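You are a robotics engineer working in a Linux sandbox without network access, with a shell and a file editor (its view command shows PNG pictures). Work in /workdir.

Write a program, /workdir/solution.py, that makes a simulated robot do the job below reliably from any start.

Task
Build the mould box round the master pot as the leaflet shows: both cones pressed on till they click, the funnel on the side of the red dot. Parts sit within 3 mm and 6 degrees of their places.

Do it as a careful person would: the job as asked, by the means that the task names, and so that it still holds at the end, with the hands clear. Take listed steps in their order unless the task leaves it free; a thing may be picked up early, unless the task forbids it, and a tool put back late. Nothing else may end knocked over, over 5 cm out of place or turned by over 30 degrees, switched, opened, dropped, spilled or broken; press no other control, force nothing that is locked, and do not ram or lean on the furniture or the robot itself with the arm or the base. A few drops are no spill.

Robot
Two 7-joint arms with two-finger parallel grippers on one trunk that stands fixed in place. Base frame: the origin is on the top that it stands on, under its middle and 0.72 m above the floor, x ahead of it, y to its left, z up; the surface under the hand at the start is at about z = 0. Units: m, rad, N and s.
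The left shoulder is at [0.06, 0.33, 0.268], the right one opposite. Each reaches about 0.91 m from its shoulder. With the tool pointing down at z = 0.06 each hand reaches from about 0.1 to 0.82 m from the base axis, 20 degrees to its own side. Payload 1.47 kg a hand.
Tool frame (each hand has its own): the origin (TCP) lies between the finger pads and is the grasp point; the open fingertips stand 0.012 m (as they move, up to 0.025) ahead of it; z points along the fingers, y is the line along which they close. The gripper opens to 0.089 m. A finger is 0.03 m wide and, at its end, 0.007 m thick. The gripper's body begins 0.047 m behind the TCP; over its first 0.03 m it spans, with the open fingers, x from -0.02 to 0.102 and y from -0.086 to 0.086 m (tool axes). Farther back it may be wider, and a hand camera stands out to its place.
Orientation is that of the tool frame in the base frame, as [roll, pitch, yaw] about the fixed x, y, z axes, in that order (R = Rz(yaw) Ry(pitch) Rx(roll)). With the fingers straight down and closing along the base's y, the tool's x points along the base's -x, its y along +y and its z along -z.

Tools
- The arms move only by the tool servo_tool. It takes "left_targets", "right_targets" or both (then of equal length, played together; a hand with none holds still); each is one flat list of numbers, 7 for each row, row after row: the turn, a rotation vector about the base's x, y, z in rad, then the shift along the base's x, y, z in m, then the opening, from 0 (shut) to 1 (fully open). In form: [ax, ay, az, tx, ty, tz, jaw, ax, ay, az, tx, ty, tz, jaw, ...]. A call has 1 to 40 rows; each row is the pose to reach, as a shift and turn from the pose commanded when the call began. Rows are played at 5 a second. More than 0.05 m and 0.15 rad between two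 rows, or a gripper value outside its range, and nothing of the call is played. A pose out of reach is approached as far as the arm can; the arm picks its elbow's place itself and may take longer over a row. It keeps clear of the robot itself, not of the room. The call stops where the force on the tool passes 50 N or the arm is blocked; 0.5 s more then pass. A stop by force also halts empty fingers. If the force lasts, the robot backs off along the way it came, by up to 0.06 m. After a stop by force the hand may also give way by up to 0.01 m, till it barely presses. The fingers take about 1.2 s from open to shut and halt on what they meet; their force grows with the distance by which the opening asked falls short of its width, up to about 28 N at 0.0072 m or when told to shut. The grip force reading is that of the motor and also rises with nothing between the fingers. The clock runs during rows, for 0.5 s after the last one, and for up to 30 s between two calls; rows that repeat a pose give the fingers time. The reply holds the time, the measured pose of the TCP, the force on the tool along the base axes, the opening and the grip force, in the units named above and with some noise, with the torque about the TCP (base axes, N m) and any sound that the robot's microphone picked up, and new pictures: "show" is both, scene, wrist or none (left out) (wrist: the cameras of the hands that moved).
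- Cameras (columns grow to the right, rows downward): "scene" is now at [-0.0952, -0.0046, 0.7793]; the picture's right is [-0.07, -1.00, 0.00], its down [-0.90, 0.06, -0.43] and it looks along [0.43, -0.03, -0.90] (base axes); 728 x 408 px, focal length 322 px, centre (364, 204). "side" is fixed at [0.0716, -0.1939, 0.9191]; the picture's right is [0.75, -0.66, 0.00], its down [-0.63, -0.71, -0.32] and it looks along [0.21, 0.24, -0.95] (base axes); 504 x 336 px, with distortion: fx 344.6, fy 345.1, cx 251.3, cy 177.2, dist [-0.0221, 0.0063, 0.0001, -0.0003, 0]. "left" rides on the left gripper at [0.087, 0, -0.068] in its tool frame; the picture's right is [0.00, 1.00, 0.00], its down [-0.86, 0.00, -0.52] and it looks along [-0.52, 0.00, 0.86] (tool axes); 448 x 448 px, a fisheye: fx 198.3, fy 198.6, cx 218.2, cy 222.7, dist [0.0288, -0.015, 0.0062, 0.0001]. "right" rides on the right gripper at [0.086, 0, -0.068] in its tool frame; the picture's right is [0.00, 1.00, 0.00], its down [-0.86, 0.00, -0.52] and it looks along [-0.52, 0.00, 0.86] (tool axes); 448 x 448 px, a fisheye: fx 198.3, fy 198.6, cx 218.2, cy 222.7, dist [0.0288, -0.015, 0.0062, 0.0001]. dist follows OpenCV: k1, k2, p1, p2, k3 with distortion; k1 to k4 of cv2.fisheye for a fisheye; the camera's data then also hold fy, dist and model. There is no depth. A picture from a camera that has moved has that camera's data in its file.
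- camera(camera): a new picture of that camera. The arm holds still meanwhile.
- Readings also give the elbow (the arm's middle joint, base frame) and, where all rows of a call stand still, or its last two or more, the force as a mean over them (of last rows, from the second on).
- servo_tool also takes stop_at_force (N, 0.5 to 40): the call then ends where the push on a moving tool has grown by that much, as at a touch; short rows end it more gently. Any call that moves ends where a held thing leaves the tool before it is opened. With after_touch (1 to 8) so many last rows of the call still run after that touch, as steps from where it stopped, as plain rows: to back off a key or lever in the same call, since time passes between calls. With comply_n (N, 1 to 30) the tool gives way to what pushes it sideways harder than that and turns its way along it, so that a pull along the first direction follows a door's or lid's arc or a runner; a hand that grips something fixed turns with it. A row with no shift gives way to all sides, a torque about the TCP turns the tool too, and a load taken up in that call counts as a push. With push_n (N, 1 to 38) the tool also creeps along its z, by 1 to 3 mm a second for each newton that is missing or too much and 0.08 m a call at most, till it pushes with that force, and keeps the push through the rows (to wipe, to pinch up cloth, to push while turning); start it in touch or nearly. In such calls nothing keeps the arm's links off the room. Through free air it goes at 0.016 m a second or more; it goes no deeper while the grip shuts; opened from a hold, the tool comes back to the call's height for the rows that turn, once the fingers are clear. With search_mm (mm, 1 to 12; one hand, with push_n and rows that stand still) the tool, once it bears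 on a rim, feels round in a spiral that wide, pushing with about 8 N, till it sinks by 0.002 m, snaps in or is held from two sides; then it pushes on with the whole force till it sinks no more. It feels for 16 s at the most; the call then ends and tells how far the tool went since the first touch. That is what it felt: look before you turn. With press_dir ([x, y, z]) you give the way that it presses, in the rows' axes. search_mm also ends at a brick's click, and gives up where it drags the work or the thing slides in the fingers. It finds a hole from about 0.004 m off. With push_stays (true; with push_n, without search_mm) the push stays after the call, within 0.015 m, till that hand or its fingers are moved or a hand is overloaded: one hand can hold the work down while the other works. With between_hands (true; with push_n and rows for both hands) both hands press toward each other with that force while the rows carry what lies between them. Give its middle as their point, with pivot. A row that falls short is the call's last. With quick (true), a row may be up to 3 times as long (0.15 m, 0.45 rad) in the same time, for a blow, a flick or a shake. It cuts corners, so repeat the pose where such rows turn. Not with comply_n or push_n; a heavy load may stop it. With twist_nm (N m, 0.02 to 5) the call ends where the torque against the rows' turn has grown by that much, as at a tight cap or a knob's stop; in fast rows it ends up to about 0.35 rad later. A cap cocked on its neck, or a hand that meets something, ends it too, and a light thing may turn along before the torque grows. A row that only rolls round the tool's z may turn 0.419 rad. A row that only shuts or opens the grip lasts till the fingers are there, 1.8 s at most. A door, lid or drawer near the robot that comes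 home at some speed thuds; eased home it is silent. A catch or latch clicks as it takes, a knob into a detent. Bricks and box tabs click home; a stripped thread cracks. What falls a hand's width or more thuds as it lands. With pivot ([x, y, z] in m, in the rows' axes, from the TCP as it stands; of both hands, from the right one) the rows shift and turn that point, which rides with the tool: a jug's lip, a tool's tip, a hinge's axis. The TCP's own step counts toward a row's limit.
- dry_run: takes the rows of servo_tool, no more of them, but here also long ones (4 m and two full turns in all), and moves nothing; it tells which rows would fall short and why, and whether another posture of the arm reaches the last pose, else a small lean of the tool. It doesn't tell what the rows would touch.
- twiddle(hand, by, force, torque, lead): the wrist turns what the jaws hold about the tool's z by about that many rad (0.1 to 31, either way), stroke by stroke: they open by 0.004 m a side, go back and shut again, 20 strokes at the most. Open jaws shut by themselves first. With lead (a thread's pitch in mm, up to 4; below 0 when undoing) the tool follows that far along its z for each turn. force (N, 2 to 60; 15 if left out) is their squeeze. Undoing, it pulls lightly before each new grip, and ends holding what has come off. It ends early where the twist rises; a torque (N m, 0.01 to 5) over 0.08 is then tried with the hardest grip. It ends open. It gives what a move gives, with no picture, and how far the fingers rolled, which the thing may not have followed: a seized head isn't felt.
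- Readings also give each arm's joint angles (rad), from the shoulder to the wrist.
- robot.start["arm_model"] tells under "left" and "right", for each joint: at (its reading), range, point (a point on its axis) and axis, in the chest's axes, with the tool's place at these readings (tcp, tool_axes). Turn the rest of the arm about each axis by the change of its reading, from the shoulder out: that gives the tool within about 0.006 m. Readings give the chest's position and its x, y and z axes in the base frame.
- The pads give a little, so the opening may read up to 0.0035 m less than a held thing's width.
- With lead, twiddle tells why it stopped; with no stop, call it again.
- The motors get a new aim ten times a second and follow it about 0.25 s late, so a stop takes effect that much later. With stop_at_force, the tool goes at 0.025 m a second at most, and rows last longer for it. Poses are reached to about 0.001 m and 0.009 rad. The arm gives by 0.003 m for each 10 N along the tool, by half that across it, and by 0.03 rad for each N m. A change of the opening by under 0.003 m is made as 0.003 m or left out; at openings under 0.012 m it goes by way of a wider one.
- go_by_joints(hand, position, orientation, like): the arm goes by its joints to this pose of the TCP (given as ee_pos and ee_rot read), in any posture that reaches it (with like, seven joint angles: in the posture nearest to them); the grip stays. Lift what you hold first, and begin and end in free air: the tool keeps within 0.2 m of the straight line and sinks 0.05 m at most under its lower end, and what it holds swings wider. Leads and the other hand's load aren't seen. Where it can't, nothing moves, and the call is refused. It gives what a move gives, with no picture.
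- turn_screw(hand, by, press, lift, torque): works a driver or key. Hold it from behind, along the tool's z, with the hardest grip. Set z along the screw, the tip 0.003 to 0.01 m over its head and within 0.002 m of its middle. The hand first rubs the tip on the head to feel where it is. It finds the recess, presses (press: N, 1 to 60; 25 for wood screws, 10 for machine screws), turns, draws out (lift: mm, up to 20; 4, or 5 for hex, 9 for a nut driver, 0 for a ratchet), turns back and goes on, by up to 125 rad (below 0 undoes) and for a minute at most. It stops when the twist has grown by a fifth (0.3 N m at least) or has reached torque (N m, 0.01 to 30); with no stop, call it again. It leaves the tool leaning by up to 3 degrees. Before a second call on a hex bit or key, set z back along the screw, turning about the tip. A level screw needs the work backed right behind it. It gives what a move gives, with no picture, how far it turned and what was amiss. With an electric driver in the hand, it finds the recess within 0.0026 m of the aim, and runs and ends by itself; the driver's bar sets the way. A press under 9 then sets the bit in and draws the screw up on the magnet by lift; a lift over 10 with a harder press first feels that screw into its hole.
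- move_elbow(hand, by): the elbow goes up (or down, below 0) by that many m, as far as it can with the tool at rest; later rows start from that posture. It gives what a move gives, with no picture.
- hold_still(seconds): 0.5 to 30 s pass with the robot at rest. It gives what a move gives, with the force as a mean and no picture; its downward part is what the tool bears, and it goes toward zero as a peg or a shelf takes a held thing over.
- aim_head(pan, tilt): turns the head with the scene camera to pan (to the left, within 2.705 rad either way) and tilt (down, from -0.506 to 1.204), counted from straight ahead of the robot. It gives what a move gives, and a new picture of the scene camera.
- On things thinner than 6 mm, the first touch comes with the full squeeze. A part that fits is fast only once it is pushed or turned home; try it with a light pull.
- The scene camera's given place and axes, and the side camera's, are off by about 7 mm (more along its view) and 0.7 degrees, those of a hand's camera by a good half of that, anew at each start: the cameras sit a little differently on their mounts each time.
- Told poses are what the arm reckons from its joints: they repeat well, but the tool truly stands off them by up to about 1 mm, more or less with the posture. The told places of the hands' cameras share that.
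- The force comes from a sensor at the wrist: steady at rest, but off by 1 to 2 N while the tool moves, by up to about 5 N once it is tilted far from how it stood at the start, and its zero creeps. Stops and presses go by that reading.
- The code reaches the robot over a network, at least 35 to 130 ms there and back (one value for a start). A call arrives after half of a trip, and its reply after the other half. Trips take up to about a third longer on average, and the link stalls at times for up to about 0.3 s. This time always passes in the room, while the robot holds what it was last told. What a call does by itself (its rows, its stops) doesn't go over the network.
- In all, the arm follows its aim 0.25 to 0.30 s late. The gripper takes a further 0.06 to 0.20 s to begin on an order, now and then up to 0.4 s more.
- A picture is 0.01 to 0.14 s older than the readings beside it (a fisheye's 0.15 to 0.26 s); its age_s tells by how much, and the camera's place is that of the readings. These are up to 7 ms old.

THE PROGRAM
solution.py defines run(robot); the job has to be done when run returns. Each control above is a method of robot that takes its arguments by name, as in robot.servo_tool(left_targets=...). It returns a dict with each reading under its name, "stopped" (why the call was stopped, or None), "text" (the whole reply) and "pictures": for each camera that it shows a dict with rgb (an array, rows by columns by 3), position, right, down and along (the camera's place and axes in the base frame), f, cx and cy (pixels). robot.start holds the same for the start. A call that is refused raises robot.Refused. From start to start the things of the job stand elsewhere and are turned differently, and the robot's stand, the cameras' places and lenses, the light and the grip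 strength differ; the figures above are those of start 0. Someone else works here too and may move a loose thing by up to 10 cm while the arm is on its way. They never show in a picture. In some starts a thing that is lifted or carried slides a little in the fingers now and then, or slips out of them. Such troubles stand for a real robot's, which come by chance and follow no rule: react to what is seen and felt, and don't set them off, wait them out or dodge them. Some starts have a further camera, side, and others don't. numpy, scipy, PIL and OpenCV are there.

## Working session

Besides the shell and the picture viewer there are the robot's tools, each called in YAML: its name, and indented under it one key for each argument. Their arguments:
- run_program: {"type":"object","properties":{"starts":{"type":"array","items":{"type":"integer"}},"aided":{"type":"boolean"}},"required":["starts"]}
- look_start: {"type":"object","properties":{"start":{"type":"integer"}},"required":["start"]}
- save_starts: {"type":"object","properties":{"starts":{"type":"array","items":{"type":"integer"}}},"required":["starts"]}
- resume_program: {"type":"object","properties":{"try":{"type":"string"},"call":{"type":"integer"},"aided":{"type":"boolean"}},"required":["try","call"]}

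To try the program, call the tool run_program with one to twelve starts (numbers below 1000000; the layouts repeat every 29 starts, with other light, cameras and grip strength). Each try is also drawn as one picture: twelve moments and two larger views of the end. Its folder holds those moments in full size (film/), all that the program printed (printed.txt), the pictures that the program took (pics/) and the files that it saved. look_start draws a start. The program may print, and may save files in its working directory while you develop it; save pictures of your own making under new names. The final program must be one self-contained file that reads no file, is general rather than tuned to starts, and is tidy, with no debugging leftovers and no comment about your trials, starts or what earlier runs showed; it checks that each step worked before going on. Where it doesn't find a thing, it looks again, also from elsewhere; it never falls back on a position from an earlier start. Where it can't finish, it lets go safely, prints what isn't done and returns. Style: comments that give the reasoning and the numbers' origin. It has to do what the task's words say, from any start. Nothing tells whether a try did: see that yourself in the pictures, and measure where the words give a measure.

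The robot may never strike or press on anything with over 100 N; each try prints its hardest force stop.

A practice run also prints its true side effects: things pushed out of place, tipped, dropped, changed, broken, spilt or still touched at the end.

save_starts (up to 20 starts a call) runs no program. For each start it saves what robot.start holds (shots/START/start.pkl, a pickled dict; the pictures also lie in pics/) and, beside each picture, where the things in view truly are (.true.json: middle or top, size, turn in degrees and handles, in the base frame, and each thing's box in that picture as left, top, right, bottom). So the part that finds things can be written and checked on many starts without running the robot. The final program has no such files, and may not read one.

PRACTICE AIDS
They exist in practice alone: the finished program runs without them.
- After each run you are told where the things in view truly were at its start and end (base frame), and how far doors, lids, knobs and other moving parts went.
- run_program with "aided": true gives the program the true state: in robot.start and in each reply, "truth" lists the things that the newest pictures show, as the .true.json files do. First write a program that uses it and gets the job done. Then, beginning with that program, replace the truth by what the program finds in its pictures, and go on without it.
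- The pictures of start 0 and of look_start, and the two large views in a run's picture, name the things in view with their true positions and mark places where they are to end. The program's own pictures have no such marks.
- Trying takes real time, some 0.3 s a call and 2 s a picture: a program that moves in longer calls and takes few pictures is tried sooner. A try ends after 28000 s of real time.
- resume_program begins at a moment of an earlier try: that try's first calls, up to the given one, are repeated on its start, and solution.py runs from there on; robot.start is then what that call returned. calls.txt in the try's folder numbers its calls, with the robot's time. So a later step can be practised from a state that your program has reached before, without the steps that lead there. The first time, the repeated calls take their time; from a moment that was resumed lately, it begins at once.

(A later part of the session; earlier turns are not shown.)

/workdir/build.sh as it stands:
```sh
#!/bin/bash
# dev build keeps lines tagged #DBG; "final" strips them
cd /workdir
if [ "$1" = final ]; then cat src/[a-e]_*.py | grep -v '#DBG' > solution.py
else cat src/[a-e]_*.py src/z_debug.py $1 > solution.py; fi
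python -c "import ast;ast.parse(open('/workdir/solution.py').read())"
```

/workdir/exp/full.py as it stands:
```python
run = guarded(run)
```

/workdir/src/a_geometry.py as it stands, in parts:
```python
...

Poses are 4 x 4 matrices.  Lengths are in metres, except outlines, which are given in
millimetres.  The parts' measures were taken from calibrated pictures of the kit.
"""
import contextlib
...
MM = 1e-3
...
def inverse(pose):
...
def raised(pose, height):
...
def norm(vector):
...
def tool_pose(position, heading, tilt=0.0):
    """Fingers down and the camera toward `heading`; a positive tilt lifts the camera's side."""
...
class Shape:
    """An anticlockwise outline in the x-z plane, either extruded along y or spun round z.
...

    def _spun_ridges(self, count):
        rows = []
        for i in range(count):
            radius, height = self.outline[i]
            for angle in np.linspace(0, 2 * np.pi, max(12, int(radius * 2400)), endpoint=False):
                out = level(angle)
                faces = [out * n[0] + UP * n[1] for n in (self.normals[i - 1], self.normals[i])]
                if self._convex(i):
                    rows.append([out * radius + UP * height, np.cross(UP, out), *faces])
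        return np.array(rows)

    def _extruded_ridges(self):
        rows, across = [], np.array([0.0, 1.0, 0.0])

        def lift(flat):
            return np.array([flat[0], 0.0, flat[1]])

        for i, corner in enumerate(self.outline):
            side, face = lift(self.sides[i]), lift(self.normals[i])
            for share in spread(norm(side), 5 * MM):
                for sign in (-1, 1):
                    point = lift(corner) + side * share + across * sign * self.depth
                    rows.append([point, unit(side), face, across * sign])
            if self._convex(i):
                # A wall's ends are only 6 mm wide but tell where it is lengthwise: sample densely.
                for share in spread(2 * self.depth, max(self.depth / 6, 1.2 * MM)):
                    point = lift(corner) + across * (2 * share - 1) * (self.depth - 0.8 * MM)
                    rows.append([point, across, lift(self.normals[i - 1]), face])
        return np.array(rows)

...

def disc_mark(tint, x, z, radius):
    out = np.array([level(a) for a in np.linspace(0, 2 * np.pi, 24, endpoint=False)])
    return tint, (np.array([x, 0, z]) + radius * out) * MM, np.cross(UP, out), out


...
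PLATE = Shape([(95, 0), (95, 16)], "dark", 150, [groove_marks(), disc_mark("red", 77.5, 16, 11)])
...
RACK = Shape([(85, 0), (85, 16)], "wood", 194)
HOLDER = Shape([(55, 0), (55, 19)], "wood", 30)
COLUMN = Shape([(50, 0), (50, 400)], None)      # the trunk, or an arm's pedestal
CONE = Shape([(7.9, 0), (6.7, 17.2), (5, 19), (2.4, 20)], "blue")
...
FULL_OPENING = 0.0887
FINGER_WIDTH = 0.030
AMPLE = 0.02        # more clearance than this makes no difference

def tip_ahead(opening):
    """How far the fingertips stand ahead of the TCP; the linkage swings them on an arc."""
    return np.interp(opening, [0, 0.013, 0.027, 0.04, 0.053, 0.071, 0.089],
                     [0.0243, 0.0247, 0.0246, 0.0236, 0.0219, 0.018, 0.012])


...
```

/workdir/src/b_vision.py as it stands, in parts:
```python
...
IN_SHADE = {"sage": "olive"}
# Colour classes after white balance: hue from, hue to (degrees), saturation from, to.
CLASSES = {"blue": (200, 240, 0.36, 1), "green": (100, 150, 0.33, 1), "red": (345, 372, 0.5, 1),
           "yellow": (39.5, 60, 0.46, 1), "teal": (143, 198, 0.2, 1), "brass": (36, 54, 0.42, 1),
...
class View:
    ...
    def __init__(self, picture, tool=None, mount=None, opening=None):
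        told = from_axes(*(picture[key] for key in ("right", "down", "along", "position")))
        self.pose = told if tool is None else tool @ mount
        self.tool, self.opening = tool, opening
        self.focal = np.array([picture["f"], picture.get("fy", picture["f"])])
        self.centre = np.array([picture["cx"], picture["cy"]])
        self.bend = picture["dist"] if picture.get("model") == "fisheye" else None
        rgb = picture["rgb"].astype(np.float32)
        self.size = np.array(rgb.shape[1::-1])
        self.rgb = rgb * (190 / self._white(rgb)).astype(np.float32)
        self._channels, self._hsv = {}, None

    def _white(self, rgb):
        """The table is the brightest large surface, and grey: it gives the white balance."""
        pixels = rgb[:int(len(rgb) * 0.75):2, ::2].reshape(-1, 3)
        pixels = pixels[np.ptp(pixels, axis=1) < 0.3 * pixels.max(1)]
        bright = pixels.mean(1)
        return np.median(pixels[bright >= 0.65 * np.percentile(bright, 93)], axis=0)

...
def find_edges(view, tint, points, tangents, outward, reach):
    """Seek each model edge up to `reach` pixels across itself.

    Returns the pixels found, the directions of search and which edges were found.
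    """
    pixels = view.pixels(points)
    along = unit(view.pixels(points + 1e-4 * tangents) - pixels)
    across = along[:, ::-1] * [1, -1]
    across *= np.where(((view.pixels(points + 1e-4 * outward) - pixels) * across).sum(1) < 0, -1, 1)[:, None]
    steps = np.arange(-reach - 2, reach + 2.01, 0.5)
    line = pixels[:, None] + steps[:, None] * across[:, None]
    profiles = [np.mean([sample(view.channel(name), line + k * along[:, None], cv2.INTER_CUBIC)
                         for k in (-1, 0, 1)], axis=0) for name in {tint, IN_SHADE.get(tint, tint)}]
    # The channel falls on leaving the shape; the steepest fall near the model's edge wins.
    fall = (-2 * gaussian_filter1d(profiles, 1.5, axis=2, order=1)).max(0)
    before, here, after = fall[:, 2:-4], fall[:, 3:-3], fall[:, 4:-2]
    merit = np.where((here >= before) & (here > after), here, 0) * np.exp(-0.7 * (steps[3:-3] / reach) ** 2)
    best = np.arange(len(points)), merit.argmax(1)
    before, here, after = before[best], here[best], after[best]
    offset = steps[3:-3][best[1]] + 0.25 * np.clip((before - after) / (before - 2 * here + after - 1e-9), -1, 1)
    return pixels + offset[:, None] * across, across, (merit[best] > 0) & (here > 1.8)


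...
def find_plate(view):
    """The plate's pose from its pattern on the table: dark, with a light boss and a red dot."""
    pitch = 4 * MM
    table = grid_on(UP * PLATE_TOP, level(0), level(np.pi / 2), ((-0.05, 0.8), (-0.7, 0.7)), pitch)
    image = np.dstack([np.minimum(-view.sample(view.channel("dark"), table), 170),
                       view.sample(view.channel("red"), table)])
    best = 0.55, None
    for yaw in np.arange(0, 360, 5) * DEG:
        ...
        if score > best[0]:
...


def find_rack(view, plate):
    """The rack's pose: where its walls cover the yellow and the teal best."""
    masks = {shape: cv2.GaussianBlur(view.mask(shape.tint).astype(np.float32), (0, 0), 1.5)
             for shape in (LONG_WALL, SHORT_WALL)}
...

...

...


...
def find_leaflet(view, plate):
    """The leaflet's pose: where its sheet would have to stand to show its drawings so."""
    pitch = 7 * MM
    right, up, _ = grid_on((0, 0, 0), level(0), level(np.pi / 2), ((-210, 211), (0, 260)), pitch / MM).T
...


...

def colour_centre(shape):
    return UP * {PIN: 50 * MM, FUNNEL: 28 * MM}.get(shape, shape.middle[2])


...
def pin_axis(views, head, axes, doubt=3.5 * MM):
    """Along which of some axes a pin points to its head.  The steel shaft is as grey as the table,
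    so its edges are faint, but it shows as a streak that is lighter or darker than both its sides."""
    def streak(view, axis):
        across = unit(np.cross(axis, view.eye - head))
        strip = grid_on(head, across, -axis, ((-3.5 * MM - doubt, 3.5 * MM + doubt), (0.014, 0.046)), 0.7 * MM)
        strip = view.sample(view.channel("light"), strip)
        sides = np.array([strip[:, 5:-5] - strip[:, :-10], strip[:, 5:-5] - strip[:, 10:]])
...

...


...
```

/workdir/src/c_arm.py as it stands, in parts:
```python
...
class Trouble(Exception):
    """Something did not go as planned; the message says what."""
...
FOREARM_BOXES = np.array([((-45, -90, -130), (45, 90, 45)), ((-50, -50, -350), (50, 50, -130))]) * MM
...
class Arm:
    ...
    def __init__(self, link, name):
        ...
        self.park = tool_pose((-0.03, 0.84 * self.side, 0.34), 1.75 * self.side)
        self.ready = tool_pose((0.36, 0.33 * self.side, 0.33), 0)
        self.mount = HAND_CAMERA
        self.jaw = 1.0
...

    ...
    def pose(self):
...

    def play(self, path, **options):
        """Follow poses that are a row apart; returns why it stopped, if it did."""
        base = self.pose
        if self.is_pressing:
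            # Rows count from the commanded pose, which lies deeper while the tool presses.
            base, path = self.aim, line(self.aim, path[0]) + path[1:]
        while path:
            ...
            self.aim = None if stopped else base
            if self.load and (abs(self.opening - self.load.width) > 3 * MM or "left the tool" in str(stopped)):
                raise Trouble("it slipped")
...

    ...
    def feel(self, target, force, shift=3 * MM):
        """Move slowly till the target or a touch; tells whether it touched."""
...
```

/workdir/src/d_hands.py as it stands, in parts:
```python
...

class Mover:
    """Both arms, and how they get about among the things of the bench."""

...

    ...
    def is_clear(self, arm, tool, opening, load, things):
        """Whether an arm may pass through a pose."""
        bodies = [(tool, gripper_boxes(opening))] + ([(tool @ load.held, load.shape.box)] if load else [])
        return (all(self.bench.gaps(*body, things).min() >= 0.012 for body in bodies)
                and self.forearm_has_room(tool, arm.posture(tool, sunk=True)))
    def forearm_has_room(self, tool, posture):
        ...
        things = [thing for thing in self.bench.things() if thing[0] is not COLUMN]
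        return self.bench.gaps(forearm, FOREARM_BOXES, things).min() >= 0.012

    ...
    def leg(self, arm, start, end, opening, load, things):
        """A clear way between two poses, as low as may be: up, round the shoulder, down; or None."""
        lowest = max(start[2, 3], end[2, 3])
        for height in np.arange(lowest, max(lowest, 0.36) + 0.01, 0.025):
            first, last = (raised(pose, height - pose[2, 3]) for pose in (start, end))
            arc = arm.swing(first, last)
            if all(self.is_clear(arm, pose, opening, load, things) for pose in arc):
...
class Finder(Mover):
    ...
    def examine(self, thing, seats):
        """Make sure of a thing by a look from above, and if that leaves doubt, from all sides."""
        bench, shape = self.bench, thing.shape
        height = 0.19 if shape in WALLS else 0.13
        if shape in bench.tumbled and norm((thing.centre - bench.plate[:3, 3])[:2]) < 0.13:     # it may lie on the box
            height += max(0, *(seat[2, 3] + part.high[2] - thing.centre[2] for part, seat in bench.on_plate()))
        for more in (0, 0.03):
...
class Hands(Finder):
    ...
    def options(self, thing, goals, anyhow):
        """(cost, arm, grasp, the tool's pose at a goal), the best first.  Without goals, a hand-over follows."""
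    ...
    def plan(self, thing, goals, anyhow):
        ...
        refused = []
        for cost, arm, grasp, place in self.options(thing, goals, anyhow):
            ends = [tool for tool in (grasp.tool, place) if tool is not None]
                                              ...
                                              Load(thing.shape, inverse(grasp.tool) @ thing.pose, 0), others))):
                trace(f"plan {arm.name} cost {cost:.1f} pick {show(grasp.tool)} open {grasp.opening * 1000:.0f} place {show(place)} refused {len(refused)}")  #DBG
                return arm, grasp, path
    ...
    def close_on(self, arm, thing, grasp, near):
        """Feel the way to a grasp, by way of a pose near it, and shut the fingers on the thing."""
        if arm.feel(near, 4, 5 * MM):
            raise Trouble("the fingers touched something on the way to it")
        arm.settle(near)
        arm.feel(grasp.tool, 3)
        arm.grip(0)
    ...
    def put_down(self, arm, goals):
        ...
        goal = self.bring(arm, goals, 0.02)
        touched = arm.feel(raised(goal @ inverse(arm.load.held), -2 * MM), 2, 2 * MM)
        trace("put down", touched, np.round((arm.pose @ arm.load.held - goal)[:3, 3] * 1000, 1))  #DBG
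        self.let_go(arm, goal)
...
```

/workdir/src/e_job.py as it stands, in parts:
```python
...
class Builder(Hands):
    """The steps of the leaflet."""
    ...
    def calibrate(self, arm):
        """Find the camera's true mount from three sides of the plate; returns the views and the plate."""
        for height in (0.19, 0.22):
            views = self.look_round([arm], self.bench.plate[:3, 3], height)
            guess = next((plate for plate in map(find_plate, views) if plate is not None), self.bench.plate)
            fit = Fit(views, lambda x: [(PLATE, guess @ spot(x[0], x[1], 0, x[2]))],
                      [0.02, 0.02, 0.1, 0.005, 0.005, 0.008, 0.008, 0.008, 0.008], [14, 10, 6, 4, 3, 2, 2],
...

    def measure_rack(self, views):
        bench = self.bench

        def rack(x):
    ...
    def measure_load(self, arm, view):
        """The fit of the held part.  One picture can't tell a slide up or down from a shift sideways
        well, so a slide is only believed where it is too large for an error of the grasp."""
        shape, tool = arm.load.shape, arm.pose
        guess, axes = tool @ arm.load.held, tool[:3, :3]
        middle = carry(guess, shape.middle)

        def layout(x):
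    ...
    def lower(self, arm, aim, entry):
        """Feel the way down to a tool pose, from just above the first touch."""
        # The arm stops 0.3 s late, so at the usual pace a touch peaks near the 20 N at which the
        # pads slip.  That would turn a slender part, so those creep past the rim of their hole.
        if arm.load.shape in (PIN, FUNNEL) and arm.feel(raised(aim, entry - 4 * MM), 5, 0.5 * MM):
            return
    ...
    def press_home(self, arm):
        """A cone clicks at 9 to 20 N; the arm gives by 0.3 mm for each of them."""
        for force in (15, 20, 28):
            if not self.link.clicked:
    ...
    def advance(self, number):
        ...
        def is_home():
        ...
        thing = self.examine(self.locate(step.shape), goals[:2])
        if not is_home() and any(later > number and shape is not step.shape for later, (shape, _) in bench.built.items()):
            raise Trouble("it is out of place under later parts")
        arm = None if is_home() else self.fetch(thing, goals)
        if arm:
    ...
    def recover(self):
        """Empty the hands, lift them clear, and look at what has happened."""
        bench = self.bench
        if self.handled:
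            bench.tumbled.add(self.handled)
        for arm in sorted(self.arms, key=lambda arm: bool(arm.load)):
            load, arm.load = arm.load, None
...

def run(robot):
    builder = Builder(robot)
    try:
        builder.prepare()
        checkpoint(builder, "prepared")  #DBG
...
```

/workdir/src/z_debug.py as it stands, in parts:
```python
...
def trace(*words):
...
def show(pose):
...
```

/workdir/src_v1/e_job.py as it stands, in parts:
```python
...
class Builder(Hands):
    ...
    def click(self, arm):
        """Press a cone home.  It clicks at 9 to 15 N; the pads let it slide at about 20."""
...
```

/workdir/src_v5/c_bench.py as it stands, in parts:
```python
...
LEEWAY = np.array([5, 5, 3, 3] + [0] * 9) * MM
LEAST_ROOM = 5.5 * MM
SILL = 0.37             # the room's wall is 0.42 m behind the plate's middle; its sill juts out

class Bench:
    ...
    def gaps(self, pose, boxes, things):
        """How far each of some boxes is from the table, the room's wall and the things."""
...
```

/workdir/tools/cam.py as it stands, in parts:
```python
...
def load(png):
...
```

```bash
cd /workdir && cat > /tmp/e.py <<'EOF'
from tools.edit import *
A,B,C,K,D,E='a_geometry.py','b_vision.py','c_arm.py','c_bench.py','d_hands.py','e_job.py'
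sub(A,'''Poses are 4 x 4 matrices.  Lengths are in metres, except outlines, which are given in
millimetres.  The parts' measures were taken from calibrated pictures of the kit.
''','''Each step is one loop: find the part, look at how it lies, plan a grasp that also suits its
seat, put it in, and see that it sits there.  Whatever goes wrong raises Trouble; the hands
are then emptied and the loop starts over from what the cameras show.

Poses are 4 x 4 matrices.  Lengths are in metres, except outlines and grasps, which are given
in millimetres.  Figures for the robot come from its description and its arm model; the measures
and colours of the parts come from calibrated pictures of the kit.  Costs have no unit: they
only rank choices, and 1 stands for a mild drawback.
''')
sub(A,'FINGER_WIDTH = 0.030\n','')
sub(A,'''    def _spun_ridges(self, count):
''','''    def _spun_ridges(self, count):
        """Points on the outer edges, 2.6 mm apart, as (point, tangent, the two faces' normals)."""
''')
sub(A,'''    def _extruded_ridges(self):
''','''    def _extruded_ridges(self):
        """The same for a prism, whose straight edges need a point only every 5 mm."""
''')
sub(A,'''def disc_mark(tint, x, z, radius):
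''','''def disc_mark(tint, x, z, radius):
    """The rim of a level dot or hole."""
''')
sub(A,'''HOLDER = Shape([(55, 0), (55, 19)], "wood", 30)
''','''HOLDER = Shape([(55, 0), (55, 19)], "wood", 30)     # a block that is not part of the job
''')
sub(A,'''COLUMN = Shape([(50, 0), (50, 400)], None)      # the trunk''','''COLUMN = Shape([(50, 0), (50, 400)], None)          # the trunk''')
sub(A,'''"""How far the fingertips stand ahead of the TCP; the linkage swings them on an arc."""''','''"""How far the fingertips stand ahead of the TCP: 12 to 25 mm, as the linkage swings them on an arc."""''')
sub(B,'''# Colour classes after white balance: hue from, hue to (degrees), saturation from, to.
''','''# Colour classes after white balance: hue from, hue to (degrees), saturation from, to.  Each
# spans its part's lit and shaded faces, and ends about halfway to the next colour on the table.
''')
sub(B,'''        self.rgb = rgb * (190 / self._white(rgb)).astype(np.float32)
''','''        self.rgb = rgb * (190 / self._white(rgb)).astype(np.float32)    # the table's grey in any light
''')
sub(B,'''"""The table is the brightest large surface, and grey: it gives the white balance."""''','''"""The table is the brightest large grey surface; a gripper may fill the lowest quarter."""''')
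sub(B,'''    # The channel falls on leaving the shape; the steepest fall near the model's edge wins.
''','''    # The channel falls on leaving the shape; the steepest fall near the model's edge wins, and a
    # parabola places it between the samples.  Less than 1.8 levels a pixel may be mere grain.
''')
sub(B,'''    """The plate's pose from its pattern on the table: dark, with a light boss and a red dot."""
''','''    """The plate's pose from its pattern on the table: dark, with a light boss and a red dot.

    The picture is laid out flat on the table and matched at every 5 degrees.  The template takes
    in a light margin round the plate; a correlation under 0.55 is no plate.
    """
''')
sub(B,'''    """The rack's pose: where its walls cover the yellow and the teal best."""
''','''    """The rack's pose: where the upper halves of its walls cover the yellow and the teal best.

    The teal walls give the first guesses; their middle is 55 mm from the rack's.
    """
''')
sub(B,'''    """The leaflet's pose: where its sheet would have to stand to show its drawings so."""
''','''    """The leaflet's pose: where, behind the plate, its sheet would have to stand to show its drawings so."""
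''')
sub(B,'''    """Along which of some axes a pin points to its head.  The steel shaft is as grey as the table,
    so its edges are faint, but it shows as a streak that is lighter or darker than both its sides."""
''','''    """Along which of some axes a pin points to its head.

    The steel shaft is as grey as the table, so its edges are faint.  But 14 to 46 mm from the
    head's middle it shows as a streak, 7 mm wide, that is lighter or darker than both its sides.
    """
''')
sub(B,'''def colour_centre(shape):
''','''def colour_centre(shape):
    """The middle of what shows a part's colour: the pin's head, the funnel's bowl."""
''')
sub(C,'''    def play(self, path, **options):
        """Follow poses that are a row apart; returns why it stopped, if it did."""
''','''    def play(self, path, **options):
        """Follow poses that are a row apart; returns why it stopped, if it did.

        No call turns as far as half a turn, where a rotation vector would jump.
        """
''')
sub(C,'''            if self.load and (abs(self.opening''','''            # The thinnest part is 6 mm thick: half of that tells that it is gone or has swung round.
            if self.load and (abs(self.opening''')
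sub(C,'''        self.ready = tool_pose((0.36, 0.33 * self.side, 0.33), 0)
''','''        self.ready = tool_pose((0.36, 0.33 * self.side, 0.33), 0)       # straight ahead of the shoulder
''')
sub(K,'''LEAST_ROOM = 5.5 * MM
''','''LEAST_ROOM = 5.5 * MM   # the map's error of 2 to 3 mm, and about half the pitch of an obstacle's points
''')
sub(K,'''SILL = 0.37             # the room's wall''','''SILL = 0.37             # the room's wall''')
sub(D,'''        for cost, arm, grasp, place in self.options(thing, goals, anyhow):''','''        for _, arm, grasp, place in self.options(thing, goals, anyhow):''')
sub(D,'''trace(f"plan {arm.name} cost {cost:.1f} pick''','''trace(f"plan {arm.name} pick''')
sub(D,'''        touched = arm.feel(raised(goal @ inverse(arm.load.held), -2 * MM), 2, 2 * MM)
        trace("put down", touched, ''','''        arm.feel(raised(goal @ inverse(arm.load.held), -2 * MM), 2, 2 * MM)
        trace("put down", ''')
sub(D,'''        """Whether an arm may pass through a pose."""
''','''        """Whether an arm may pass through a pose."""
''')
sub(D,'''self.bench.gaps(*body, things).min() >= 0.012 for''','''self.bench.gaps(*body, things).min() >= PASSING_ROOM for''')
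sub(D,'''self.bench.gaps(forearm, FOREARM_BOXES, things).min() >= 0.012''','''self.bench.gaps(forearm, FOREARM_BOXES, things).min() >= PASSING_ROOM''')
sub(D,'''class Mover:
''','''PASSING_ROOM = 0.012    # on the move the arm lags, and strays from its line by some millimetres


class Mover:
''')
sub(D,'''        """A clear way between two poses, as low as may be: up, round the shoulder, down; or None."""
''','''        """A clear way between two poses, as low as may be: up, round the shoulder, down; or None.

        At a height of 0.36 m even a hanging wall clears the leaflet, the tallest thing here.
        """
''')
sub(D,'''        """Make sure of a thing by a look from above, and if that leaves doubt, from all sides."""
''','''        """Make sure of a thing by a look from above, and if that leaves doubt, from all sides.

        The camera comes as near as the fingers, 80 mm ahead of it, and the thing's size allow.
        """
''')
sub(D,'''        if shape in bench.tumbled and norm((thing.centre - bench.plate[:3, 3])[:2]) < 0.13:     # it may lie on the box
''','''        on_box = norm((thing.centre - bench.plate[:3, 3])[:2]) < PLATE.radius + 0.01
        if shape in bench.tumbled and on_box:
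''')
sub(D,'''        """Feel the way to a grasp, by way of a pose near it, and shut the fingers on the thing."""
''','''        """Feel the way to a grasp, by way of a pose near it, and shut the fingers on the thing.

        The force reading is off by up to 2 N on the move, so 3 N is the lightest sure touch.
        """
''')
sub(E,'''        """A cone clicks at 9 to 20 N; the arm gives by 0.3 mm for each of them."""
''','''        """Push harder till the click.  A push fit takes 30 N at most; the arm gives 0.3 mm a newton."""
''')
sub(E,'''        """The fit of the held part.  One picture can't tell a slide up or down from a shift sideways
        well, so a slide is only believed where it is too large for an error of the grasp."""
''','''        """The fit of the held part.

        One picture hardly tells a slide up or down from a shift sideways, so a slide is only
        believed where it is too large for an error of the grasp, yet within the pads' length.
        """
''')
sub(E,'''        """Find the camera's true mount from three sides of the plate; returns the views and the plate."""
''','''        """Find the camera's true mount from three sides of the plate; returns the views and the plate.

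        The mount is told to about 5 mm and half a degree, the plate is known to 2 cm so far.
        """
''')
sub(E,'''    def measure_rack(self, views):
''','''    def measure_rack(self, views):
        """Place the rack by its four walls, in the pictures that were taken of the plate."""
''')
sub(E,'''        # The arm stops 0.3 s late, so at the usual pace a touch peaks near the 20 N at which the
        # pads slip.  That would turn a slender part, so those creep past the rim of their hole.
''','''        # The arm stops 0.3 s late, which at the usual pace is 4.5 mm, or 15 N more.  That would turn
        # a slender part between the pads, so those creep past the rim of their hole.
''')
sub(E,'''        if not is_home() and any(later > number and shape is not step.shape for later, (shape, _) in bench.built.items()):
            raise Trouble("it is out of place under later parts")
''','''        buried = any(later > number and shape is not step.shape for later, (shape, _) in bench.built.items())
        if buried and not is_home():
            raise Trouble("it is out of place under later parts")
''')
sub(E,'''        """Empty the hands, lift them clear, and look at what has happened."""
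''','''        """Empty the hands, lift them clear, and look at what has happened.

        A part that has slipped is first looked for right below the hand.
        """
''')
sub(E,'''def run(robot):
    builder = Builder(robot)
''','''def run(robot):
    """Build the box, look it over, mend what is amiss, and leave the hands clear."""
    builder = Builder(robot)
''')
EOF
python3 /tmp/e.py && ./build.sh final && awk 'length>120{print FILENAME": "FNR": "length": "$0}' solution.py; grep -n "#" solution.py | grep -v "^.*# ------" | cut -c1-150 | head -120
```

```text
196:                # A wall's ends are only 6 mm wide but tell where it is lengthwise: sample densely.
290:# The plate's x axis points at the red dot, the bridge's at the funnel's hole.
295:HOLDER = Shape([(55, 0), (55, 19)], "wood", 30)     # a block that is not part of the job
296:COLUMN = Shape([(50, 0), (50, 400)], None)          # the trunk, or an arm's pedestal
315:# The walls stand 55 mm apart in the rack, 4 mm above the table, the long ones first.
323:AMPLE = 0.02        # more clearance than this makes no difference
336:    for (x, y, z) in (((-15, 15), (pad, pad + 7), (tip - 20, tip)),            # pad
337:                      ((-15, 15), (pad, pad + 12), (tip - 45, tip - 19)),      # finger
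338:                      ((-15, 15), (pad, pad + 26), (-50, tip - 42)),           # its hinge
339:                      ((-8, 8), (pad + 5, min(pad + 48, 86)), (-85, tip - 58))):   # knuckle
341:    boxes += [((-23, 33), (-53, 53), (-85, -47)),       # body
343:              ((-58, -35), (-20, 20), (-125, -85)),     # block on its back
344:              ((30, 108), (-23, 23), (-130, -47)),      # camera and bracket
345:              ((-48, 48), (-48, 48), (-290, -160))]     # wrist
379:# Channels, as weights of red, green and blue; they are linear across a blurred edge.  Where
380:# the weights add up to zero they ignore grey things and shadows.  The pale bridge needs a
381:# share of brightness too, to stand out from the yellow walls, but none on its shaded faces.
387:# Colour classes after white balance: hue from, hue to (degrees), saturation from, to.  Each
388:# spans its part's lit and shaded faces, and ends about halfway to the next colour on the table.
406:        self.rgb = rgb * (190 / self._white(rgb)).astype(np.float32)    # the table's grey in any light
459:            # The soft pads stand about a millimetre farther out than the reading says.
478:        darkest = 80 if tint == "sage" else 30      # below that, grain makes up colours
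523:# A right fit has a merit of 0.6 to 0.9, or from 0.4 on where the fingers hide much of a small
524:# part.  A fit to half of a part comes to about 0.4, one to something else to about 0.2.
541:    # The channel falls on leaving the shape; the steepest fall near the model's edge wins, and a
542:    # parabola places it between the samples.  Less than 1.8 levels a pixel may be mere grain.
562:        # Test a point just off the edge: it must be in sight, and for a silhouette
563:        # nothing of the same colour may lie behind it.
574:            slack = 0 if place is pose else 3 * MM      # what the shape stands on does not hide it
651:        # Its outline is the same end for end; only the 24 points round the funnel's hole tell.
652:        # Each point that is seen counts for or against, so a hole out of sight does no harm.
717:# The leaflet (420 x 295 mm) leans back by 30 degrees.  Its frame lies in the middle of its
718:# lower edge, with x pointing behind it.  Its drawings: mm to the right, mm up the sheet,
719:# half width, half height, darkness.
747:# The usual ways in which a part rests, as its lean (degrees), the most likely first, and the
748:# bounds of the area of its colour (cm^2).
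812:    if not shape.spun:      # an oblong part lies along the blob's main axis
870:    for turn, place in zip(turns, places):      # keep those that differ by more than half turns
891:    if shape is PIN:        # its head is as long as it is thick: only the shaft tells how it lies
909:# A picture with nothing usable in it can leave the sums without data: that is trouble too.
918:        self.clicked = False        # a cone was heard to snap on, and not to pop off since
935:ROW_SHIFT, ROW_TURN, MOST_ROWS = 0.04, 0.125, 40     # a row may make 0.05 m and 0.15 rad at most
936:HAND_CAMERA = frame((0.0865, 0, -0.068), (0, -31.1 * DEG, 0)) @ spot(yaw=np.pi / 2)     # as described
937:# From the arm model: shoulder to elbow to wrist, the angle of the forearm's axis to that line,
938:# and the way on from the wrist, first across the tool's z and then along it, to the TCP.
940:# The forearm from the wrist back, with y along the wrist's hinge: first its fork, then its tube.
942:GRIPPER_CORNERS = np.array([(0, 40, -15), (0, -40, -15), (55, 0, -75)]) * MM     # fingers and camera
944:# A held part: its pose in the tool frame, and the fingers' opening when they took it.
961:        # Parked, the arm points outward: above everything on the table, out of the scene
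962:        # camera's way, and with its elbow and its shoulder's housing turned from the work.
964:        self.ready = tool_pose((0.36, 0.33 * self.side, 0.33), 0)       # straight ahead of the shoulder
967:        self.aim = None         # the pose last commanded, unless a stop has replaced it
1006:            # Rows count from the commanded pose, which lies deeper while the tool presses.
1014:            # The thinnest part is 6 mm thick: half of that tells that it is gone or has swung round.
1095:        if apart(start, self.pose)[1] < 1e-6:       # near half a turn, only the joint tells which way round
1145:# How well a loose thing is known: as a patch of colour, by a fit, or by a fit from above.
1146:# From the side, a lying cone can have the outline of a standing one.
1162:# Things that show a part's colour too, if only as a fringe.
1165:# Pads and fingers are steered by close measurement and may pass nearer than the rest.
1167:LEAST_ROOM = 5.5 * MM   # the map's error of 2 to 3 mm, and about half the pitch of an obstacle's points
1168:SILL = 0.37             # the room's wall is 0.42 m behind the plate's middle; its sill juts out
1176:        self.built = {}         # by step: (shape, its pose in the plate's frame)
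1178:        self.tumbled = set()    # the shapes of which one may lie in any way at all
1238:        # Beyond these bounds lie the floor, the neighbouring kit and the side table.
1254:            # With all parts of a kind accounted for, older fits and mere glimpses are mistakes.
1298:# Where the pads pinch a part: the point (x, z) between them, the part's axis along which they
1299:# close, and the width there (mm).  First those with which it can be built in, then those that
1300:# only serve to move it aside or to hand it over.
1311:# That point's place on the pads (along their x and back from the tip, mm) and the tilts of the
1312:# tool (degrees, the best first), for a part that stands, or lies and is to be stood up.
1317:SPARE = 16 * MM         # the open fingers leave this much more than a part's width
1318:HOVER = 0.06            # from here a hand looks at the part before it goes down to it
1329:    if shape is CONE and anyhow:        # it is about as long as it is thick
1359:                    if lift < (from_tip - 3 * shape.spun) * MM:     # the pads must pass a round part's middle
1379:PASSING_ROOM = 0.012    # on the move the arm lags, and strays from its line by some millimetres
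1411:        # With the wrist bent backward, a higher elbow would only bring the wrist lower.
1426:                # The corners are repeated, as the arm lags and would cut them.
1447:            height = max(corner[2, 3] for corner in corners) if load else 0     # a load may fall
1543:        self.mirages = []       # places where a close look showed no such part
1593:            # The look has renewed the map; a fallen part is not to be mixed up with its twin.
1620:        elif thing.grade == FITTED:     # in a cramped place, the view from above has to do
1633:MEETING = np.array([0.33, 0, 0.24])     # where the hands meet: clear of trunk, box and leaflet
1641:        self.failed = []        # the tool poses of grasps that came to nothing
1642:        self.handled = None     # the shape that the fingers have been at in this attempt
1666:            if key not in rooms:        # from below, the camera would not see the seat
1715:        thing.grade, self.handled = GLIMPSED, thing.shape       # a grasp that fails may move it
1725:        if shape in WALLS:      # in the rack it may lean a little
1750:        # The pads give by up to 3.5 mm, and a cone that is taken askew turns straight.
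1756:        held[1, 3] -= carry(inverse(arm.pose), grasp.tool[:3, 3])[1]      # the fingers centre what they take
1821:            for cost, grasp in takes:       # each hand comes from its own side, and not from below
1860:BRIDGE_SEAT = 72 * MM       # groove floor + the short walls' notches (76) - the bridge's feet (8)
1862:# A step of the leaflet: the part, its poses in the plate's frame (any one will do), and the
1863:# height above them at which it would first touch if it missed its seat.
1881:PLATE_DOUBT = [0.001] * 3 + [0.003, 0.003, 0.006]       # how far off the arm may place it
1882:MOVES_A_STEP = 12       # looking again, moving aside and trying anew all count
1884:# Where a part that has caught on an edge is tried next, in mm along and across the pads.  Along
1885:# them a part can slide or turn, and the camera sees that least well.
1887:SEATED = 4 * MM         # a part that has come this near to its depth is in; a cone clicks from here
1933:            # Nothing is known yet, so the hand first comes up and in toward its shoulder.
1950:        # The overview is off by up to 2 cm; the plate, now measured, tells by how much.
2000:        # A wall is seen edge on, which hardly shows a turn between the pads: none is assumed.
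2014:        # Walls that may still lean are no use for finding the box; they only count as cover.
2024:        # The arm stops 0.3 s late, which at the usual pace is 4.5 mm, or 15 N more.  That would turn
2025:        # a slender part between the pads, so those creep past the rim of their hole.
2028:        for force in (3, 10):       # a wall's groove is tight and may need the firmer push
2085:        if thing.shape in WALLS:        # seen edge on, a wall with one end up on the rim looks seated
2100:            # The gripper can't get level so near the plate.  Set down on the boss and leaning
2101:            # by about 20 degrees, the cone rights itself.
2115:            # Which end of the bridge has the funnel's hole only shows well from above.
2188:        if arm.load:        # with the tilt of the tool that comes nearest to a way in which it rests
2209:                    if isinstance(trouble, Misfit):     # the fault may lie with what it should go into
2223:            if views and shape not in (CONE, POT):      # these get boxed in, and are hardly seen
2244:                if arm.load:        # at worst it is set down on whatever lies below
```

```bash
cd /workdir && ./build.sh exp/full.py
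```

```text
(no output)
```

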